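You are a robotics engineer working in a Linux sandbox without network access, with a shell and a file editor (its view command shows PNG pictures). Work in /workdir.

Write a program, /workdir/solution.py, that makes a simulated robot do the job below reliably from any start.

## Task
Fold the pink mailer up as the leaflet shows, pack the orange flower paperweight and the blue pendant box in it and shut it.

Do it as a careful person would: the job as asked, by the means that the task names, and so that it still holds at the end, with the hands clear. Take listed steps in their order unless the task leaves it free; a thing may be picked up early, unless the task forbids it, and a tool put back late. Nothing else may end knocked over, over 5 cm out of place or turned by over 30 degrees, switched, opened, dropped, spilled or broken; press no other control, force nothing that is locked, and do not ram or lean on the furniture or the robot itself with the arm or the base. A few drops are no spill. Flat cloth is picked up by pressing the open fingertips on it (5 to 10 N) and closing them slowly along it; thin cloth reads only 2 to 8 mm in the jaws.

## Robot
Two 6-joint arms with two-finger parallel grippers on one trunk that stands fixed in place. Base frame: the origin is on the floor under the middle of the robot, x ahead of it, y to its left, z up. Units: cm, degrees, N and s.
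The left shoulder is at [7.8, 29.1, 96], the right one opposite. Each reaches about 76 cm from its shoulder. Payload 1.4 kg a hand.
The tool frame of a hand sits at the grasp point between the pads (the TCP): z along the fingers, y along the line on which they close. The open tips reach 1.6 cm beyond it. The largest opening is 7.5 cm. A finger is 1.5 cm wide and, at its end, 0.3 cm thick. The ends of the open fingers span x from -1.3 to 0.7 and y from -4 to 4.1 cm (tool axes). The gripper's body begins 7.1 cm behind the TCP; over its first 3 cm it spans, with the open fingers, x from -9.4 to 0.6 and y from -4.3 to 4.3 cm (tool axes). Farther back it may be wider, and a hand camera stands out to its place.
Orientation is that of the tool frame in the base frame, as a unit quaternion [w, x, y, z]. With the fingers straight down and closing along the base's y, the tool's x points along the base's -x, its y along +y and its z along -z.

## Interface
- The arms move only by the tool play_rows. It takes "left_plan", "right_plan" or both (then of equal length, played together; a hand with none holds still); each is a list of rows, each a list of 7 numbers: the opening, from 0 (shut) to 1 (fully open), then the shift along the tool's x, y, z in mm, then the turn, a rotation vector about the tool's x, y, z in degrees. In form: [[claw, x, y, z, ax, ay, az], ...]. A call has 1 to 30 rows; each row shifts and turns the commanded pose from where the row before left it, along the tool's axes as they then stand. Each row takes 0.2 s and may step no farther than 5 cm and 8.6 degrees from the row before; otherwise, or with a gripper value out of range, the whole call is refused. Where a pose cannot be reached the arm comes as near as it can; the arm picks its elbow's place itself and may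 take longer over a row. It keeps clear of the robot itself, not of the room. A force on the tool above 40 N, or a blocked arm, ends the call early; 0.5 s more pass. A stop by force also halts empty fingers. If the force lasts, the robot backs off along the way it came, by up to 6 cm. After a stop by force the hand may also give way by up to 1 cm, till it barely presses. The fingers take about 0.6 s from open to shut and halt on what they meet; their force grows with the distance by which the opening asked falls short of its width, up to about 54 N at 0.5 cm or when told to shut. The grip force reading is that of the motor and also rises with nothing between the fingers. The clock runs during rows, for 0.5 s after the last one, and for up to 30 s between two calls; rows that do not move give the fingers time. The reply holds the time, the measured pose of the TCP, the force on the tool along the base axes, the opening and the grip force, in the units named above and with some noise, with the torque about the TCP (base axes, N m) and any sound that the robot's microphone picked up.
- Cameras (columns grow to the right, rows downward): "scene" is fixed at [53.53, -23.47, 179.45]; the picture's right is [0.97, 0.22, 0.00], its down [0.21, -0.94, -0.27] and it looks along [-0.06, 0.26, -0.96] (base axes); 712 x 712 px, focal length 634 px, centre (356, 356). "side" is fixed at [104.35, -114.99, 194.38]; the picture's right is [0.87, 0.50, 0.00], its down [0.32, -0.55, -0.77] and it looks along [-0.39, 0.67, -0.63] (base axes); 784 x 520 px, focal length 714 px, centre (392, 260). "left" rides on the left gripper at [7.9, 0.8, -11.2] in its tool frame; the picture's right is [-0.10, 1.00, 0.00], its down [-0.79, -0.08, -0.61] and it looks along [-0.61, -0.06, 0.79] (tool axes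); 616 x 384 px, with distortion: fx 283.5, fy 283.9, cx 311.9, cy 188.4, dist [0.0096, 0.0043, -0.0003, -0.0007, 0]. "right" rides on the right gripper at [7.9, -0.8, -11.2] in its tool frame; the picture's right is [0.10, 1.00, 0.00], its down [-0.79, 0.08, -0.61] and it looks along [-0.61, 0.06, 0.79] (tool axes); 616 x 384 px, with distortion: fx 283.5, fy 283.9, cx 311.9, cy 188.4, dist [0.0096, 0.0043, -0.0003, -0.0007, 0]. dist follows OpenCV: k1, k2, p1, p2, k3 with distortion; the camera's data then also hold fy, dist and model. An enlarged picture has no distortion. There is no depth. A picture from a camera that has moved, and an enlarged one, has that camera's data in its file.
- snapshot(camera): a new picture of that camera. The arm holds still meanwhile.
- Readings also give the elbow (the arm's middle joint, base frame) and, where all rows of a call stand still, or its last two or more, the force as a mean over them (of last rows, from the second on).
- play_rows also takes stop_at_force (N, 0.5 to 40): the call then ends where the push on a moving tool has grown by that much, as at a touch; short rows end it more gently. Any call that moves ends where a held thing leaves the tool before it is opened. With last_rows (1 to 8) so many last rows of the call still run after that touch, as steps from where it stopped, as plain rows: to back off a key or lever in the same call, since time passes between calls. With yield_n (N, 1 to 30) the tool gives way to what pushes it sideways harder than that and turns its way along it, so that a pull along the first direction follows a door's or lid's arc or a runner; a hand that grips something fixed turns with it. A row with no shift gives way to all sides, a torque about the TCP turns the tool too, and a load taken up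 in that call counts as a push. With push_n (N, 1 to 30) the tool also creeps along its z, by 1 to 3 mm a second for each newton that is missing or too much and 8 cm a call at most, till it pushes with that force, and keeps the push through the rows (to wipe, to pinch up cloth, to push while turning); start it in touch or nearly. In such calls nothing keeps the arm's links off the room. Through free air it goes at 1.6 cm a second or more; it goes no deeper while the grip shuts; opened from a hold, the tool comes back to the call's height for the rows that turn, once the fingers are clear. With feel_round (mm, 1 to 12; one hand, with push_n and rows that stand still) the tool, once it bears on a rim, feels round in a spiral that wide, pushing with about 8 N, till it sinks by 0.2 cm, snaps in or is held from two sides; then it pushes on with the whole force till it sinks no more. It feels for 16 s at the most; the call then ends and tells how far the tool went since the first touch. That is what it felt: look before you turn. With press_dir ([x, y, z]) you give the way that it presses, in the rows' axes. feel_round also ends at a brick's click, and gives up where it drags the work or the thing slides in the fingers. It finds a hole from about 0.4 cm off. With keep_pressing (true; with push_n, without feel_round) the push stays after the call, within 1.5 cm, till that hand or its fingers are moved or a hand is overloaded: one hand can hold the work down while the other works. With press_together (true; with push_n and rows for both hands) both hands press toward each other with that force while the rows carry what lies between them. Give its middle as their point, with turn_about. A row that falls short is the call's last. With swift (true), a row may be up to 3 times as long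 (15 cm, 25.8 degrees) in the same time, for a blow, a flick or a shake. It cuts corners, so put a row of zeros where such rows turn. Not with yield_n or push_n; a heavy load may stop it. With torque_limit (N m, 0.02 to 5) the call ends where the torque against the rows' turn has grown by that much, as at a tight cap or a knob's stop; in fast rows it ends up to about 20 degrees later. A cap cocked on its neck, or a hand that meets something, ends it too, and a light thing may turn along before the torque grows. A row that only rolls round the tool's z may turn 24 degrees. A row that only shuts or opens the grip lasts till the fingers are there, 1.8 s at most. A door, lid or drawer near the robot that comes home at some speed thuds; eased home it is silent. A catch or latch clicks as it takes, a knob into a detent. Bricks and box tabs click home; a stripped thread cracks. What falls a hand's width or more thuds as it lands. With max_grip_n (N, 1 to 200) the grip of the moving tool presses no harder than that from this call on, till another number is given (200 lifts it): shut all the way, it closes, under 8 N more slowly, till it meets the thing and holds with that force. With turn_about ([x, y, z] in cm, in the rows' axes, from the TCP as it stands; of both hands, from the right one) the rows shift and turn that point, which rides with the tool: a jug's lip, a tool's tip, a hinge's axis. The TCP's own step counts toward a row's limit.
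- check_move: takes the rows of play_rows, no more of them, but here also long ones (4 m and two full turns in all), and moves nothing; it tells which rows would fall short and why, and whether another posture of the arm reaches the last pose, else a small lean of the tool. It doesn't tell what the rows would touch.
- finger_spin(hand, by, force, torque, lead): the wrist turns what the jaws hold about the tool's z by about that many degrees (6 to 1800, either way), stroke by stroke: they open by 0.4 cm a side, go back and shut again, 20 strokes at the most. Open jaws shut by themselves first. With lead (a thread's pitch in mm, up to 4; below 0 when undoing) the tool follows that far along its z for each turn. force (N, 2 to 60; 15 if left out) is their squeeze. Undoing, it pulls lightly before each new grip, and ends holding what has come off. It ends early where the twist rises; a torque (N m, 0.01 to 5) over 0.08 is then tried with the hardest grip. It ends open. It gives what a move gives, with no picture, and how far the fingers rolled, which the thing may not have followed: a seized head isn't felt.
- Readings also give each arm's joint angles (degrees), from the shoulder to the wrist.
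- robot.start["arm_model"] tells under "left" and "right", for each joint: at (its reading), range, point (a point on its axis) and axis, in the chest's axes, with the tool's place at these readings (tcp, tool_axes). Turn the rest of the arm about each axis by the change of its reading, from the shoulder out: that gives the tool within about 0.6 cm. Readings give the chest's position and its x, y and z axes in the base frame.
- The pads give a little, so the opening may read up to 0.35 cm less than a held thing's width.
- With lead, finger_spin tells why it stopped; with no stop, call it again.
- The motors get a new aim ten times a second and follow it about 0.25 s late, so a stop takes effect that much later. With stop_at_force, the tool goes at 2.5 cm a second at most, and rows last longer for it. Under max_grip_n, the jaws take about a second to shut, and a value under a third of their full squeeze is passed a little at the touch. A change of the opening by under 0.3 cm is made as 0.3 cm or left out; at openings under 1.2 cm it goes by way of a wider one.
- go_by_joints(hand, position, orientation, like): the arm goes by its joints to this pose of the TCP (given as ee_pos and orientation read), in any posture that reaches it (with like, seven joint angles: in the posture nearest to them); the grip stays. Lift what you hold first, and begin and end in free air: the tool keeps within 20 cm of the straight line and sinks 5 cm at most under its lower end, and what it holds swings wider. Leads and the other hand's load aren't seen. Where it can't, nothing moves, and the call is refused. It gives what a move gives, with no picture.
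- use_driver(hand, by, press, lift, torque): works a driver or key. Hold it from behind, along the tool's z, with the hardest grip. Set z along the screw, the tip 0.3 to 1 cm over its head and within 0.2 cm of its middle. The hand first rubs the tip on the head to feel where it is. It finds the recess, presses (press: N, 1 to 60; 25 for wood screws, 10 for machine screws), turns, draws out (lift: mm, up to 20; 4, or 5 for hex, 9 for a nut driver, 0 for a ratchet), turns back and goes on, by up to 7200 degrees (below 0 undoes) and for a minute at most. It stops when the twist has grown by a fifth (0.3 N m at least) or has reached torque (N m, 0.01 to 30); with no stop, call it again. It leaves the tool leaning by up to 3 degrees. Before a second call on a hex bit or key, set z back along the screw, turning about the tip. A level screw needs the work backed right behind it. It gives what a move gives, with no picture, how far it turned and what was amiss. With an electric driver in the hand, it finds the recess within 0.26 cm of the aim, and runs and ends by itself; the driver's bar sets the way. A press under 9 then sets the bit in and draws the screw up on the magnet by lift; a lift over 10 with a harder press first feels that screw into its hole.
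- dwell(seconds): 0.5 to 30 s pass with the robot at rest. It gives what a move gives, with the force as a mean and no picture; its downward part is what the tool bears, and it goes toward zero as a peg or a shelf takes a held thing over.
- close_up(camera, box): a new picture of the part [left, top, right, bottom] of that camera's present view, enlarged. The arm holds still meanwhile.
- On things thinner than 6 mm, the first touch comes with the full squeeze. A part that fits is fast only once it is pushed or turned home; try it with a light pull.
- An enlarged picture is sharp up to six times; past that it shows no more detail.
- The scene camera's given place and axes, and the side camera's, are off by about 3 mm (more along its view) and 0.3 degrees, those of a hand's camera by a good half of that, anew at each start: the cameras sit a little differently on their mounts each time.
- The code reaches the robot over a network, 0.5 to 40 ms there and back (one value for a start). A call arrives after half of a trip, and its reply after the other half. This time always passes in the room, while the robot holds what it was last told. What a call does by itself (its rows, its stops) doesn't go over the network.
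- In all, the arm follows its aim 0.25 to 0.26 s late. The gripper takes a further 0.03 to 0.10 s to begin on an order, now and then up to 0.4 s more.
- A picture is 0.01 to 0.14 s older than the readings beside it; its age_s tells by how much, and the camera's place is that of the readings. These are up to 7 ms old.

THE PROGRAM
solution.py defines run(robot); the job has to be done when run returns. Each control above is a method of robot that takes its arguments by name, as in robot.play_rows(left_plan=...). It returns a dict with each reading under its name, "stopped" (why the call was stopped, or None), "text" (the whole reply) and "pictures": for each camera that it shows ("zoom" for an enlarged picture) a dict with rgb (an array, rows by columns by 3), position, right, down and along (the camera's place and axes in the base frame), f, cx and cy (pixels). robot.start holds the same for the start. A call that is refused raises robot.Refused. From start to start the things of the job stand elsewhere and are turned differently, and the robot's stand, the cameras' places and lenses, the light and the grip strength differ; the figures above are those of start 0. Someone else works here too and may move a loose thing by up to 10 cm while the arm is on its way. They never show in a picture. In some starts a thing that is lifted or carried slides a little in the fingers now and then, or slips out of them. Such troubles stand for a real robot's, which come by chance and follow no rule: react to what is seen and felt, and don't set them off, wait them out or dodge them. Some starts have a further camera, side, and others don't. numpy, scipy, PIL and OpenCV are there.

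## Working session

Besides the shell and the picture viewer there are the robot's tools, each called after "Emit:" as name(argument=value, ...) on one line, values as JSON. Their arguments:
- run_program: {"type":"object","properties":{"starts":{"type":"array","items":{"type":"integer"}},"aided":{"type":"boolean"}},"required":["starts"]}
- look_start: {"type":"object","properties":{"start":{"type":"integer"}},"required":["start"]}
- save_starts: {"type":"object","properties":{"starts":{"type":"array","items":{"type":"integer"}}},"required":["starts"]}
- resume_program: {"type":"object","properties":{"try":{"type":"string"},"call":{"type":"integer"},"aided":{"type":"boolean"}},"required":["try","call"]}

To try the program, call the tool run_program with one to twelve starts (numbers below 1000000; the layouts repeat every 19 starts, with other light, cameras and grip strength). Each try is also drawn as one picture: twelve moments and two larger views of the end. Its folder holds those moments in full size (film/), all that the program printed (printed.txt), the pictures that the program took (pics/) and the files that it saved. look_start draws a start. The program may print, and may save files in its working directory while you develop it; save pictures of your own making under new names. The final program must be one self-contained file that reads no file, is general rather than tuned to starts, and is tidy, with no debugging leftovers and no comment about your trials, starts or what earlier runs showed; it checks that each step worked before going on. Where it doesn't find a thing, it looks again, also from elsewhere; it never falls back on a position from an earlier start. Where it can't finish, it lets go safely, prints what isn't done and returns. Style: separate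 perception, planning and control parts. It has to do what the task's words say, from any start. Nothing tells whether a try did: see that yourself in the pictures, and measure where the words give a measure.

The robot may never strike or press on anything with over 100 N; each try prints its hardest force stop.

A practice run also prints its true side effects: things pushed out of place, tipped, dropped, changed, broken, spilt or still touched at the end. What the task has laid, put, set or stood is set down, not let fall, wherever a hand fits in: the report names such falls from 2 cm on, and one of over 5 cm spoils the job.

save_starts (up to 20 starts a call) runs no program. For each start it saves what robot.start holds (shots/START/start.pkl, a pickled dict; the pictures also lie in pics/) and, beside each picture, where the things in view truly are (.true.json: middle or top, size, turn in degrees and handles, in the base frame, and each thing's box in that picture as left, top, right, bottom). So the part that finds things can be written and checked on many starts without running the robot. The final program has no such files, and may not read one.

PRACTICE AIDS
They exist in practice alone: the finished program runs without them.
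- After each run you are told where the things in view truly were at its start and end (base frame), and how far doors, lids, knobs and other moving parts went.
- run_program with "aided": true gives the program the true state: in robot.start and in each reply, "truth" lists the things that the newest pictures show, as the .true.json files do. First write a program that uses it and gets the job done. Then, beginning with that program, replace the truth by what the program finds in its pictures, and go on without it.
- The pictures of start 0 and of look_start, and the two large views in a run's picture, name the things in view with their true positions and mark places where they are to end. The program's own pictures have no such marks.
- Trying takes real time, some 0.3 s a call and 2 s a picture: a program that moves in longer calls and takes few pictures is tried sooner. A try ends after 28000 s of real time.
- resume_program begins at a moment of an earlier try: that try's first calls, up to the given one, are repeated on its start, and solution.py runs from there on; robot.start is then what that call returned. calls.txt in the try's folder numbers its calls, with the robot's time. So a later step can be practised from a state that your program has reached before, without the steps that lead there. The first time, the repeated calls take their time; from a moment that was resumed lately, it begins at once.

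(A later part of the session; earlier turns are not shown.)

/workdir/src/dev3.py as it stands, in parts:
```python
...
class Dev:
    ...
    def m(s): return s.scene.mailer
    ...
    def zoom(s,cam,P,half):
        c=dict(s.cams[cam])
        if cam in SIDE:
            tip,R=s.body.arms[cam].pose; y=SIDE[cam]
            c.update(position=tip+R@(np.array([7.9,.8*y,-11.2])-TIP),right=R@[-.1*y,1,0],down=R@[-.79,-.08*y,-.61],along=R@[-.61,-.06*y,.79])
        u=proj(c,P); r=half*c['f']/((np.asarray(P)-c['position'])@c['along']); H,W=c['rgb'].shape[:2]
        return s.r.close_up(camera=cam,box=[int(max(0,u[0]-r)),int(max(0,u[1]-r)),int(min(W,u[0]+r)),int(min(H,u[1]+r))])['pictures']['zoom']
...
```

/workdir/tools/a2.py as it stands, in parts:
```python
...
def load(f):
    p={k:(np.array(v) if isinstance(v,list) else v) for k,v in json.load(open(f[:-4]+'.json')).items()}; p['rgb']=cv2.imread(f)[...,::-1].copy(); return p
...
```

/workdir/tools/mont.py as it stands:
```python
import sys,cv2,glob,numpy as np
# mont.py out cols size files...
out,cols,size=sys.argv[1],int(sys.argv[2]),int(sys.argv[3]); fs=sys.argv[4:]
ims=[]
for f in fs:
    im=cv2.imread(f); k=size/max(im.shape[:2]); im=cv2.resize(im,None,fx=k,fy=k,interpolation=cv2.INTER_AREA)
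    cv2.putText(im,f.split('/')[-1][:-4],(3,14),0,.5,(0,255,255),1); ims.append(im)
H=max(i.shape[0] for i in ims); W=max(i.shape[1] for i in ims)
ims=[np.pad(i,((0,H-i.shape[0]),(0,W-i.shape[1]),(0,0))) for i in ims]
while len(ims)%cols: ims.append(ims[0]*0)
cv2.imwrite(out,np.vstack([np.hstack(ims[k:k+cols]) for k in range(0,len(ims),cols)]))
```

```bash
cd /workdir && grep TEXT runs/080_start9/printed.txt; tail -5 runs/080_start9/calls.txt | cut -c1-200; ls runs/080_start9/pics | tail -3; ls runs/080_start9/film; python3 tools/mont.py pics/m.png 4 400 $(ls runs/080_start9/pics/*.png | tail -12)
```

```text
531 1022.5 s dwell
532 1024.4 s play_rows
533 1024.4 s close_up
534 1027.2 s play_rows
535 1027.2 s close_up
602_zoom.png
604_zoom.json
604_zoom.png
00_960s.png
01_960s.png
02_960s.png
03_1011s.png
04_1011s.png
05_1011s.png
06_1011s.png
07_1011s.png
08_1011s.png
09_1027s.png
10_1027s.png
11_1027s.png
```

View /workdir/pics/m.png

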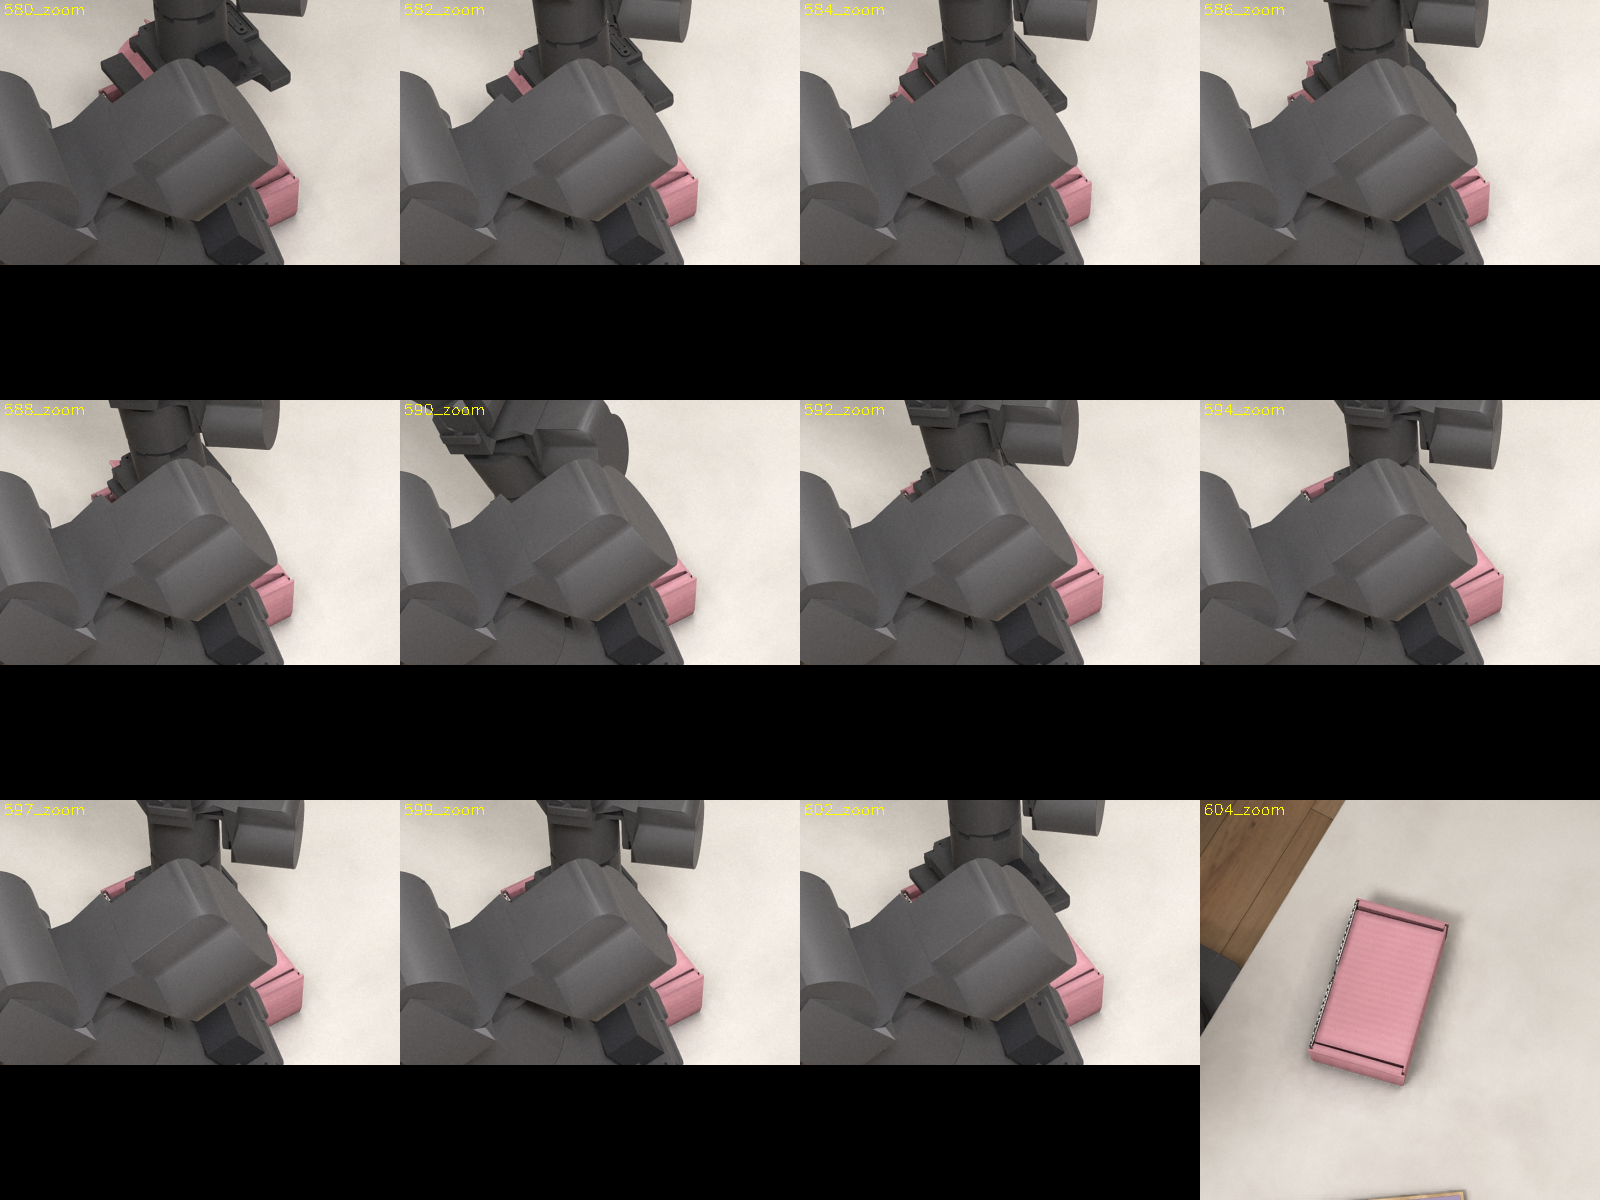

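```bash
cd /workdir && for r in 065 066 070 074 075 077; do echo $r; ls runs/${r}_start9/pics | grep png | tr '\n' ' ' | cut -c1-300; echo; grep -E "^MARK" runs/${r}_start9/printed.txt | tr '\n' ';'; echo; done; cat runs/065_start9/pics/$(ls runs/065_start9/pics | grep json | tail -1); python3 -c "
import cv2,glob
for f in sorted(glob.glob('runs/065_start9/pics/*zoom.png'))[-3:]: print(f,cv2.imread(f).shape)"
```

```text
065
051_zoom.png 069_zoom.png 096_zoom.png 106_zoom.png 121_zoom.png 140_zoom.png 158_zoom.png 171_zoom.png 184_zoom.png 

MARK LFW call 55 t 0;MARK FW call 77 t 0;MARK S call 85 t 0;MARK LLBE call 97 t 0;MARK K52 call 112 t 0;MARK K88 call 127 t 0;MARK LLIW call 139 t 0;MARK LRIW call 150 t 0;
066
186_zoom.png 209_zoom.png 233_zoom.png 252_zoom.png 260_zoom.png 282_zoom.png 310_zoom.png 351_zoom.png 377_zoom.png 414_zoom.png 

MARK LFE call 171 t 0;MARK RFE call 193 t 0;MARK LBE call 210 t 0;MARK S call 218 t 0;MARK RBE call 238 t 0;MARK RR call 303 t 0;MARK RL call 364 t 0;
070
314_zoom.png 338_zoom.png 340_zoom.png 342_zoom.png 344_zoom.png 346_zoom.png 348_zoom.png 350_zoom.png 356_zoom.png 361_zoom.png 383_zoom.png 405_zoom.png 407_zoom.png 409_zoom.png 411_zoom.png 413_zoom.png 415_zoom.png 417_zoom.png 419_zoom.png 421_zoom.png 426_zoom.png 

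MARK RR call 305 t 0;MARK RL call 373 t 0;
074
429_zoom.png 437_zoom.png 455_zoom.png 460_zoom.png 466_zoom.png 471_zoom.png 477_zoom.png 480_zoom.png 

MARK S call 381 t 0;MARK TLLW call 398 t 0;MARK LLW call 422 t 0;
075
481_zoom.png 499_zoom.png 504_zoom.png 510_zoom.png 515_zoom.png 521_zoom.png 524_zoom.png 532_zoom.png 550_zoom.png 552_zoom.png 555_zoom.png 557_zoom.png 559_zoom.png 561_zoom.png 563_zoom.png 565_zoom.png 567_zoom.png 569_zoom.png 572_zoom.png 574_zoom.png 576_zoom.png 579_zoom.png 

MARK TRLW call 439 t 0;MARK RLW call 463 t 0;MARK S call 471 t 0;MARK TT call 488 t 0;MARK SQ call 516 t 0;
077
502_zoom.png 504_zoom.png 506_zoom.png 508_zoom.png 510_zoom.png 512_zoom.png 514_zoom.png 516_zoom.png 518_zoom.png 520_zoom.png 523_zoom.png 525_zoom.png 527_zoom.png 530_zoom.png 539_zoom.png 557_zoom.png 

MARK RW call 467 t 0;MARK S call 475 t 0;MARK TT call 492 t 0;
{"position": [60.4, -14.56, 182.5], "right": [0.8756, 0.4831, 0.0], "down": [0.4657, -0.844, -0.2659], "along": [-0.1285, 0.2328, -0.964], "f": 1780.5, "cx": 406.5, "cy": 394.5, "age_s": 0.033}runs/065_start9/pics/158_zoom.png (712, 712, 3)
runs/065_start9/pics/171_zoom.png (712, 712, 3)
runs/065_start9/pics/184_zoom.png (712, 712, 3)
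```

```bash
cd /workdir && python3 tools/mont.py pics/m.png 4 490 runs/065_start9/pics/{069,096,121,158,184}_zoom.png runs/066_start9/pics/{233,282}_zoom.png runs/070_start9/pics/{356,426}_zoom.png runs/075_start9/pics/499_zoom.png runs/077_start9/pics/557_zoom.png $(ls runs/079_start9/pics/*zoom.png | sed -n 7p)
```

```text
(no output)
```

View /workdir/pics/m.png

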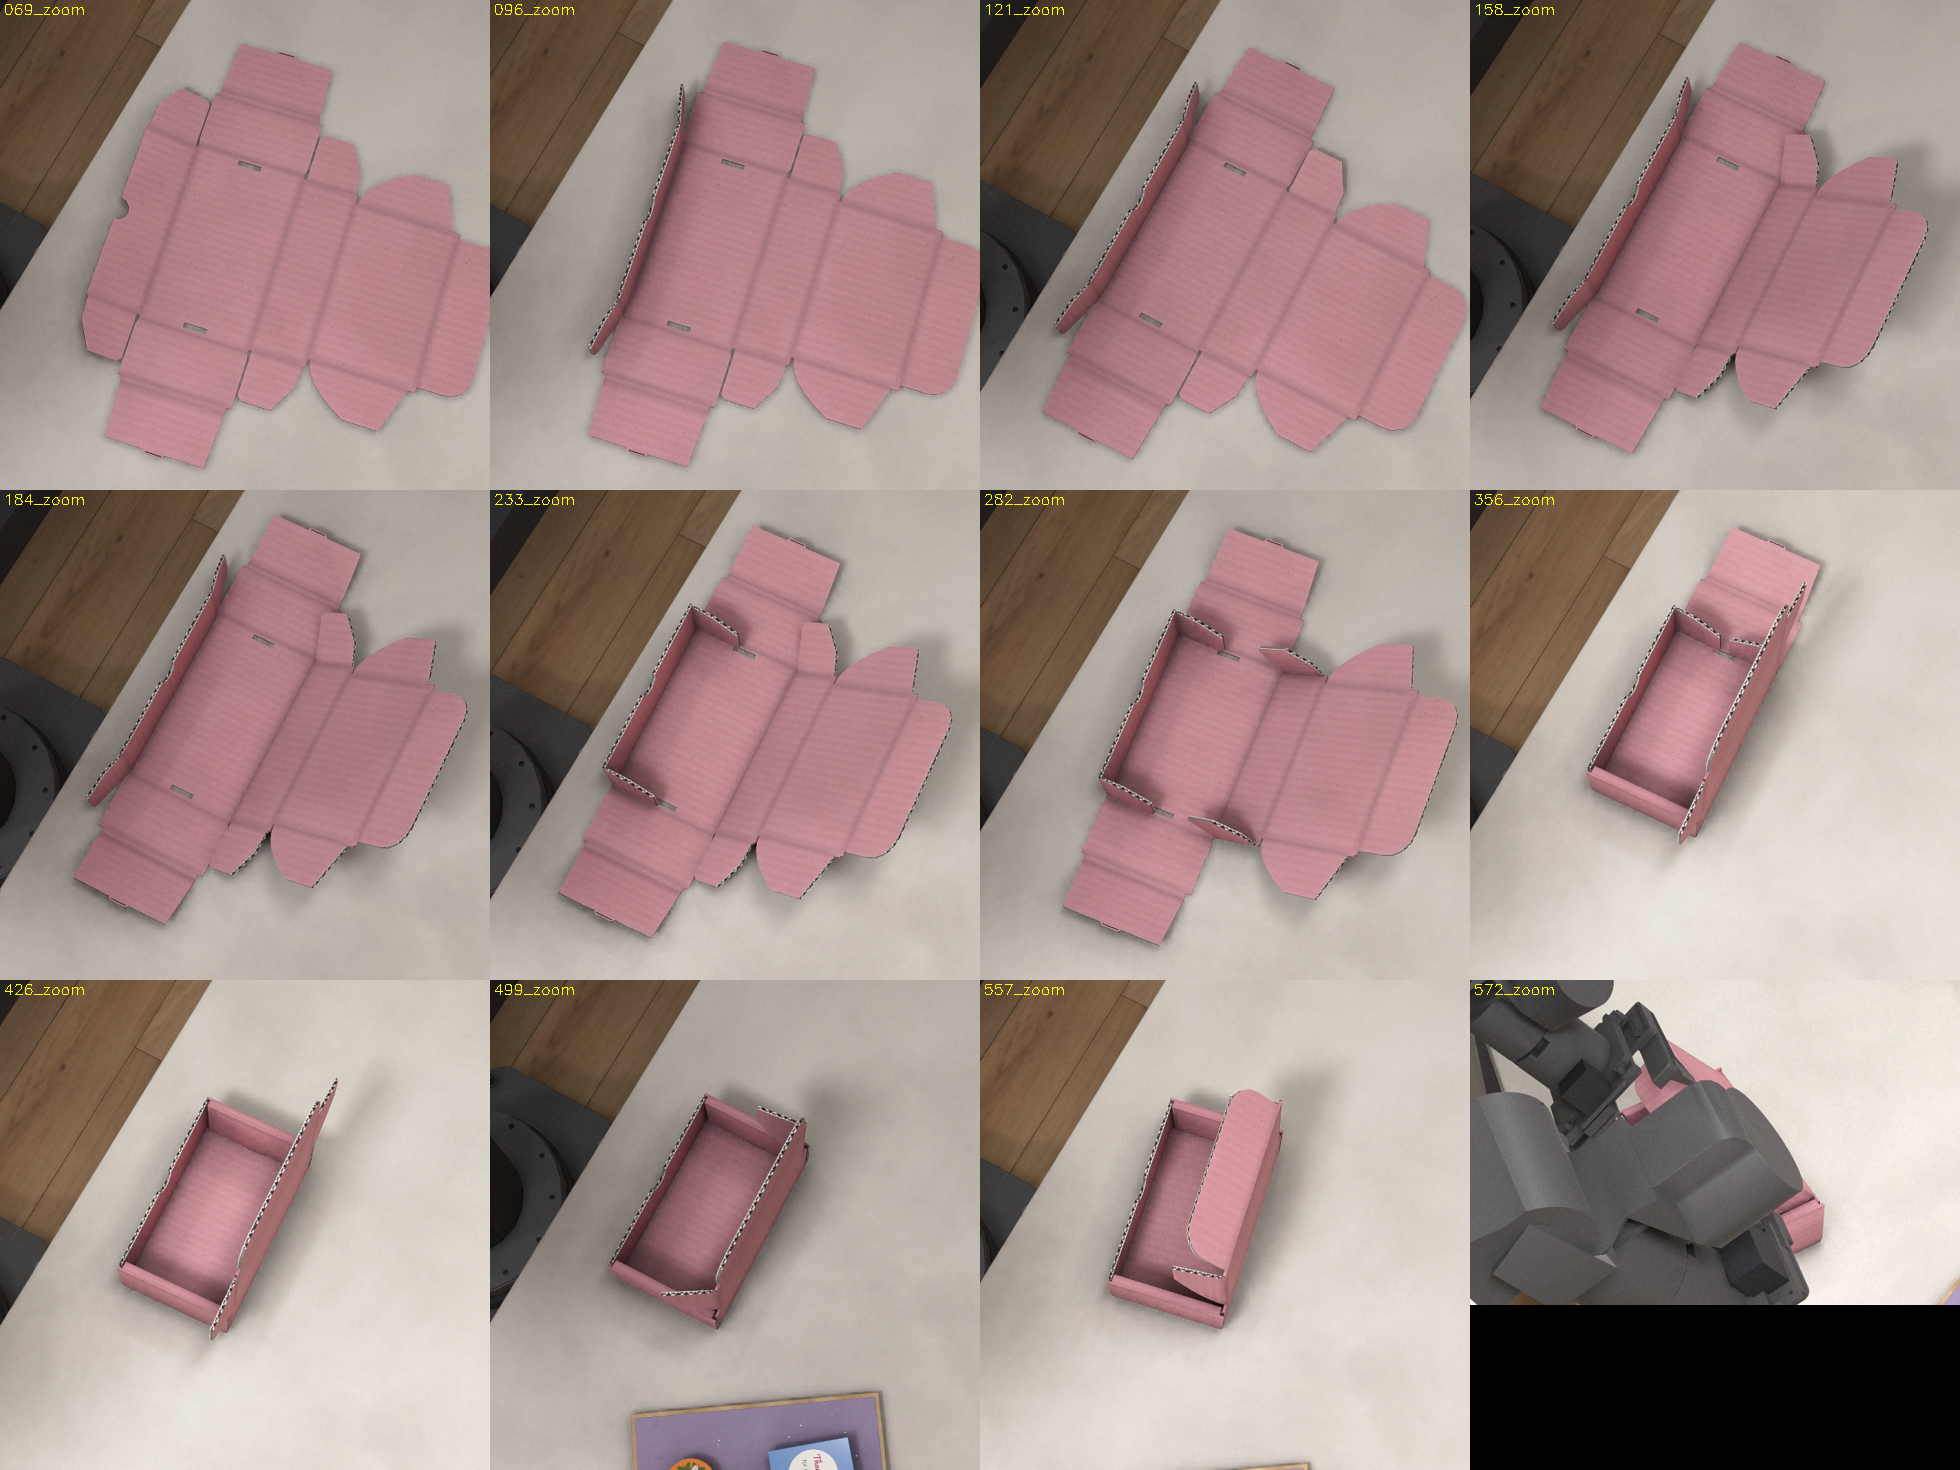

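```bash
cd /workdir && python3 tools/mont.py pics/m.png 5 400 $(for i in $(seq 0 18); do echo shots/$i/pics/000_scene.png; done)
```

```text
(no output)
```

View /workdir/pics/m.png

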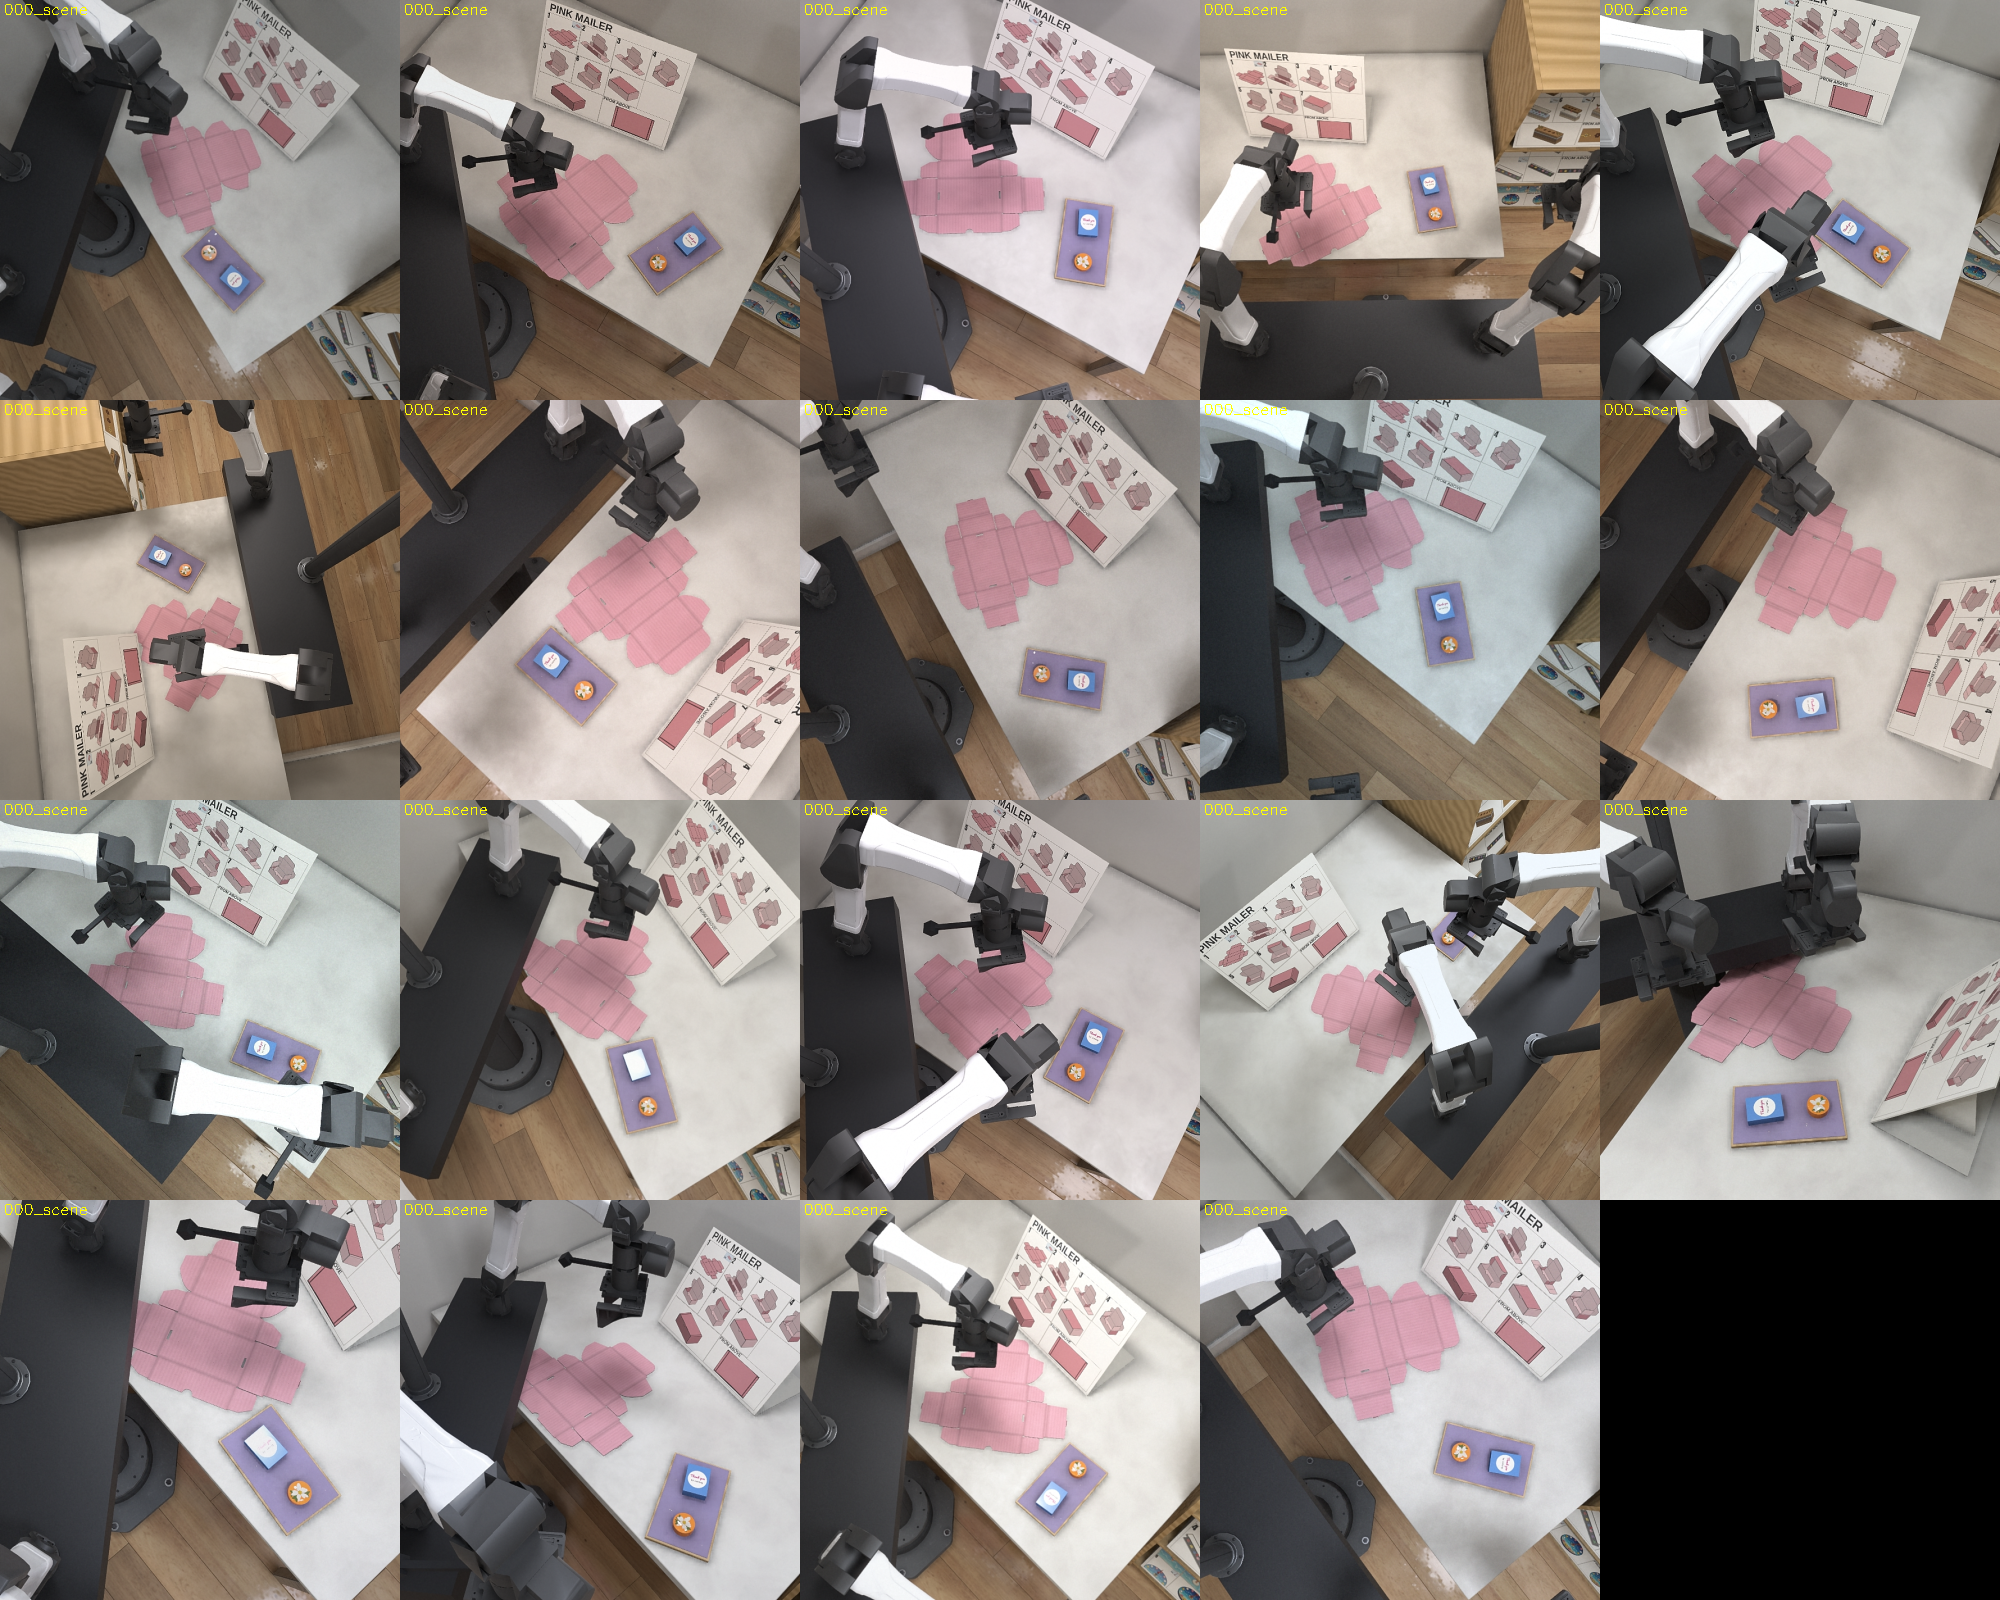

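```bash
cd /workdir && ls shots/*/pics/000_side.png | tr '\n' ' '; python3 - <<'E'
import cv2,numpy as np
ims=[cv2.imread(f'shots/{s}/pics/000_{c}.png') for s,c in ((1,'scene'),(1,'side'))]
out=np.zeros((1424,3000,3),np.uint8); x=0
for im in ims:
    if im is None: continue
    im=cv2.resize(im,None,fx=2,fy=2,interpolation=cv2.INTER_CUBIC)
    for k in range(0,800,50):
        cv2.line(im,(2*k,0),(2*k,12),(0,255,255),1); cv2.line(im,(0,2*k),(12,2*k),(0,255,255),1); cv2.putText(im,str(k),(2*k+2,26),0,.5,(0,255,255)); cv2.putText(im,str(k),(14,2*k+4),0,.5,(0,255,255))
    out[:im.shape[0],x:x+im.shape[1]]=im; x+=im.shape[1]
cv2.imwrite('pics/m.png',cv2.resize(out[:1100],None,fx=2/3,fy=2/3,interpolation=cv2.INTER_AREA))
E
```

```text
shots/0/pics/000_side.png shots/1/pics/000_side.png shots/10/pics/000_side.png shots/11/pics/000_side.png shots/12/pics/000_side.png shots/13/pics/000_side.png shots/14/pics/000_side.png shots/15/pics/000_side.png shots/16/pics/000_side.png shots/17/pics/000_side.png shots/18/pics/000_side.png shots/2/pics/000_side.png shots/3/pics/000_side.png shots/4/pics/000_side.png shots/5/pics/000_side.png shots/6/pics/000_side.png shots/7/pics/000_side.png shots/8/pics/000_side.png shots/9/pics/000_side.png 
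```

View /workdir/pics/m.png

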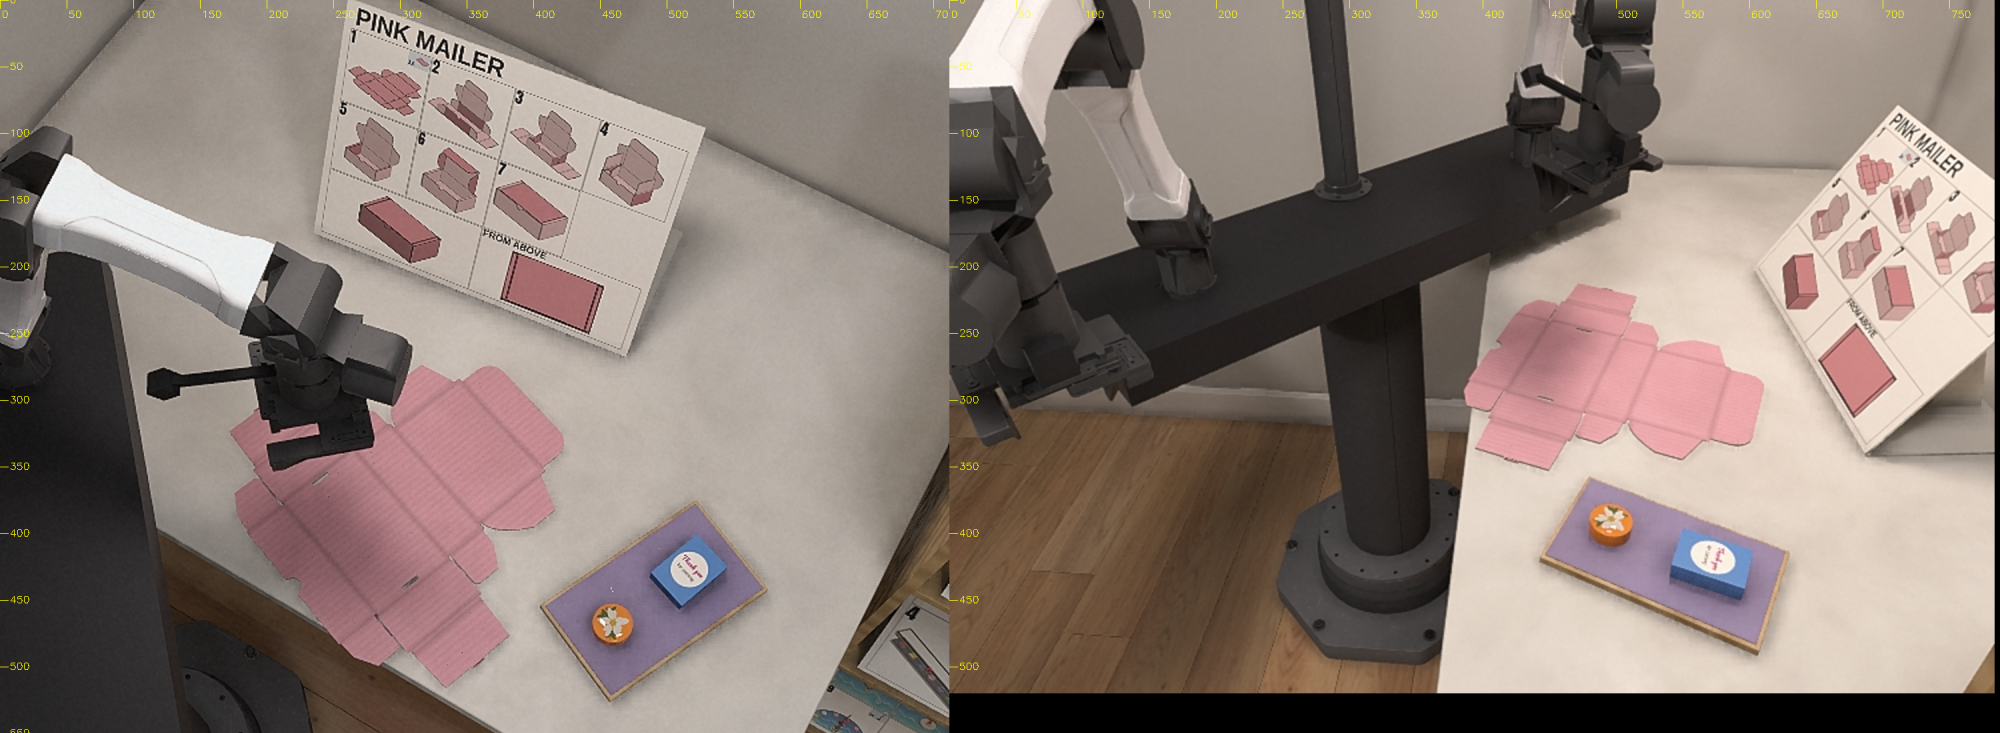

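```bash
cd /workdir && cat > /tmp/t.py <<'E'
import pickle,numpy as np,cv2
np.set_printoptions(precision=2,suppress=True,linewidth=200)
S=pickle.load(open('shots/1/start.pkl','rb'))['pictures']
def ray(c,p,off=0):
    p=(np.array(p,float)-[off,0])*.75; c=S[c]
    d=np.array(c['along'])+np.array(c['right'])*(p[0]-c['cx'])/c['f']+np.array(c['down'])*(p[1]-c['cy'])/c['f']; return np.array(c['position']),d/np.linalg.norm(d)
def tri(a,b):
    A=0;y=0
    for o,d in (ray('scene',a),ray('side',b,949)): M=np.eye(3)-np.outer(d,d); A=A+M; y=y+M@o
    return np.linalg.solve(A,y)
BL,BR=tri((314,233),(1756,268)),tri((628,357),(1868,454)); print(BL,BR,np.linalg.norm(BL-BR))
ex=(BR-BL)*[1,1,0]; ex/=np.linalg.norm(ex); ey=np.cross([0,0,1],ex); A=np.c_[ex,ey,[0,0,1]]; O=(BL+BR)/2*[1,1,0]+[0,0,74]
for a,b in zip(((514,251),(603,286),(590,333),(501,298),(399,229),(531,210),(449,181),(372,150),(383,88),(464,114),(546,144)),((1857,315),(1896,379),(1857,417),(1818,353),(1800,283),(1894,292),(1862,252),(1829,215),(1874,174),(1910,203),(1948,240))): print((tri(a,b)-O)@A)
o,d=ray('scene',(706,129)); t=((BR-o)@ex)/(d@ex); print('TR',(o+t*d-O)@A)
o,d=ray('side',(1898,105),949); t=((BL-o)@ex)/(d@ex); print('TL',(o+t*d-O)@A)
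for s in range(19):
    p=pickle.load(open(f'shots/{s}/start.pkl','rb'))['pictures']['scene']; f=cv2.blur(p['rgb'],(3,3)).astype(float)+1
    v=f.max(-1); sat=1-f.min(-1)/v; g=(sat<.2)&(v>110); w=np.median(f[g]/f[g].mean(-1,keepdims=True),0); f=f/w
    r,gg,b=np.moveaxis(f,-1,0); a=(r-gg)/r; c=(b-gg)/r
    m=(a>.12)&(c>-.02)&(b<r*.95); n,l,st,_=cv2.connectedComponentsWithStats(m.astype(np.uint8)); k=np.argsort(-st[1:,4])[:4]+1
    print(s,np.round(p['position']),p['f'],p['rgb'].shape,w,[(int(st[i,4]),round(np.median(a[l==i]),2),round(np.median(c[l==i]),2)) for i in k])
E
python3 /tmp/t.py | sed 's/np.float64//g'
```

```text
[41.07 45.91 74.38] [73.88 19.69 74.47] 42.00017041434676
[4.54 3.15 8.72]
[15.49  3.83  7.14]
[15.77  0.55  1.57]
[ 4.4  -0.15  2.72]
[-10.39   2.52   4.24]
[ 4.92  6.72 12.35]
[-5.34  6.85 12.06]
[-15.19   6.38  12.59]
[-15.41  10.97  18.65]
[-5.36 11.15 19.2 ]
[ 4.62 11.07 19.35]
TR [21.   12.07 29.29]
TL [-21.    15.21  26.61]
0 [ 54. -23. 179.] 633.9 (712, 712, 3) [1.01 1.   0.99] [(27070, (0.25), (0.08)), (2214, (0.32), (0.04)), (1316, (0.31), (0.04)), (1086, (0.21), (0.03))]
1 [ 39. -44. 214.] 978.1 (712, 712, 3) [1.05 1.   0.95] [(35745, (0.25), (0.08)), (2682, (0.31), (0.04)), (1680, (0.3), (0.04)), (1265, (0.2), (0.03))]
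2 [ 26. -36. 213.] 978.1 (712, 712, 3) [1.02 0.98 1.  ] [(30789, (0.25), (0.08)), (2838, (0.3), (0.04)), (1313, (0.2), (0.03)), (1136, (0.14), (0.02))]
3 [ 12.  -8. 186.] 623.1 (712, 712, 3) [1.06 1.   0.94] [(21680, (0.24), (0.07)), (1830, (0.31), (0.04)), (1192, (0.3), (0.03)), (847, (0.21), (0.03))]
4 [ 33. -25. 172.] 675.8 (712, 712, 3) [1.01 1.01 0.98] [(26707, (0.25), (0.07)), (2855, (0.31), (0.04)), (1314, (0.23), (0.03)), (1255, (0.27), (0.03))]
5 [ 36.  18. 188.] 566.6 (712, 712, 3) [1.07 1.   0.93] [(11128, (0.24), (0.08)), (4502, (0.25), (0.07)), (1591, (0.32), (0.04)), (1135, (0.3), (0.03))]
6 [ 55. -15. 178.] 751.8 (712, 712, 3) [1.05 0.99 0.96] [(43921, (0.24), (0.07)), (3179, (0.3), (0.04)), (1861, (0.3), (0.04)), (1651, (0.22), (0.03))]
7 [ 31. -17. 186.] 724.1 (712, 712, 3) [1.03 1.   0.97] [(32786, (0.25), (0.08)), (2630, (0.32), (0.05)), (1568, (0.31), (0.04)), (1284, (0.2), (0.03))]
8 [ 47. -17. 180.] 678.9 (712, 712, 3) [0.96 1.01 1.03] [(33767, (0.25), (0.08)), (2709, (0.31), (0.04)), (1671, (0.3), (0.04)), (1329, (0.27), (0.04))]
9 [ 60. -15. 182.] 740.2 (712, 712, 3) [1.04 1.   0.96] [(36079, (0.24), (0.07)), (2949, (0.3), (0.04)), (1698, (0.3), (0.03)), (1474, (0.22), (0.02))]
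10 [  9. -40. 175.] 656.7 (712, 712, 3) [0.98 1.02 1.  ] [(29227, (0.24), (0.08)), (2460, (0.3), (0.04)), (1506, (0.29), (0.04)), (1140, (0.22), (0.03))]
11 [ 49. -30. 182.] 751.2 (712, 712, 3) [1.02 1.   0.97] [(33660, (0.24), (0.07)), (2759, (0.3), (0.04)), (1556, (0.3), (0.03)), (1246, (0.22), (0.03))]
12 [ 33. -24. 173.] 676.8 (712, 712, 3) [1.03 0.99 0.98] [(29409, (0.26), (0.08)), (1276, (0.13), (0.01)), (1056, (0.28), (0.04)), (980, (0.14), (0.01))]
13 [ 20.  33. 176.] 549.1 (712, 712, 3) [1.01 1.01 0.98] [(21786, (0.24), (0.07)), (1852, (0.3), (0.04)), (1371, (0.3), (0.03)), (1083, (0.26), (0.04))]
14 [ 93.  -8. 149.] 735.1 (712, 712, 3) [1.01 1.01 0.98] [(38303, (0.25), (0.07)), (2206, (0.3), (0.04)), (975, (0.23), (0.03)), (972, (0.29), (0.03))]
15 [ 32. -27. 179.] 978.1 (712, 712, 3) [1. 1. 1.] [(57212, (0.24), (0.07)), (4837, (0.3), (0.03)), (1830, (0.26), (0.03)), (789, (0.13), (0.01))]
16 [ 42. -63. 159.] 779.6 (712, 712, 3) [1. 1. 1.] [(33036, (0.25), (0.08)), (3352, (0.3), (0.04)), (1665, (0.3), (0.04)), (1445, (0.21), (0.03))]
17 [ 41. -53. 211.] 978.1 (712, 712, 3) [1.02 1.   0.98] [(31830, (0.23), (0.07)), (2517, (0.3), (0.04)), (1470, (0.3), (0.04)), (1125, (0.2), (0.02))]
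18 [ 32. -12. 184.] 807.9 (712, 712, 3) [1. 1. 1.] [(40973, (0.24), (0.07)), (3519, (0.29), (0.04)), (2201, (0.31), (0.04)), (1656, (0.23), (0.03))]
```

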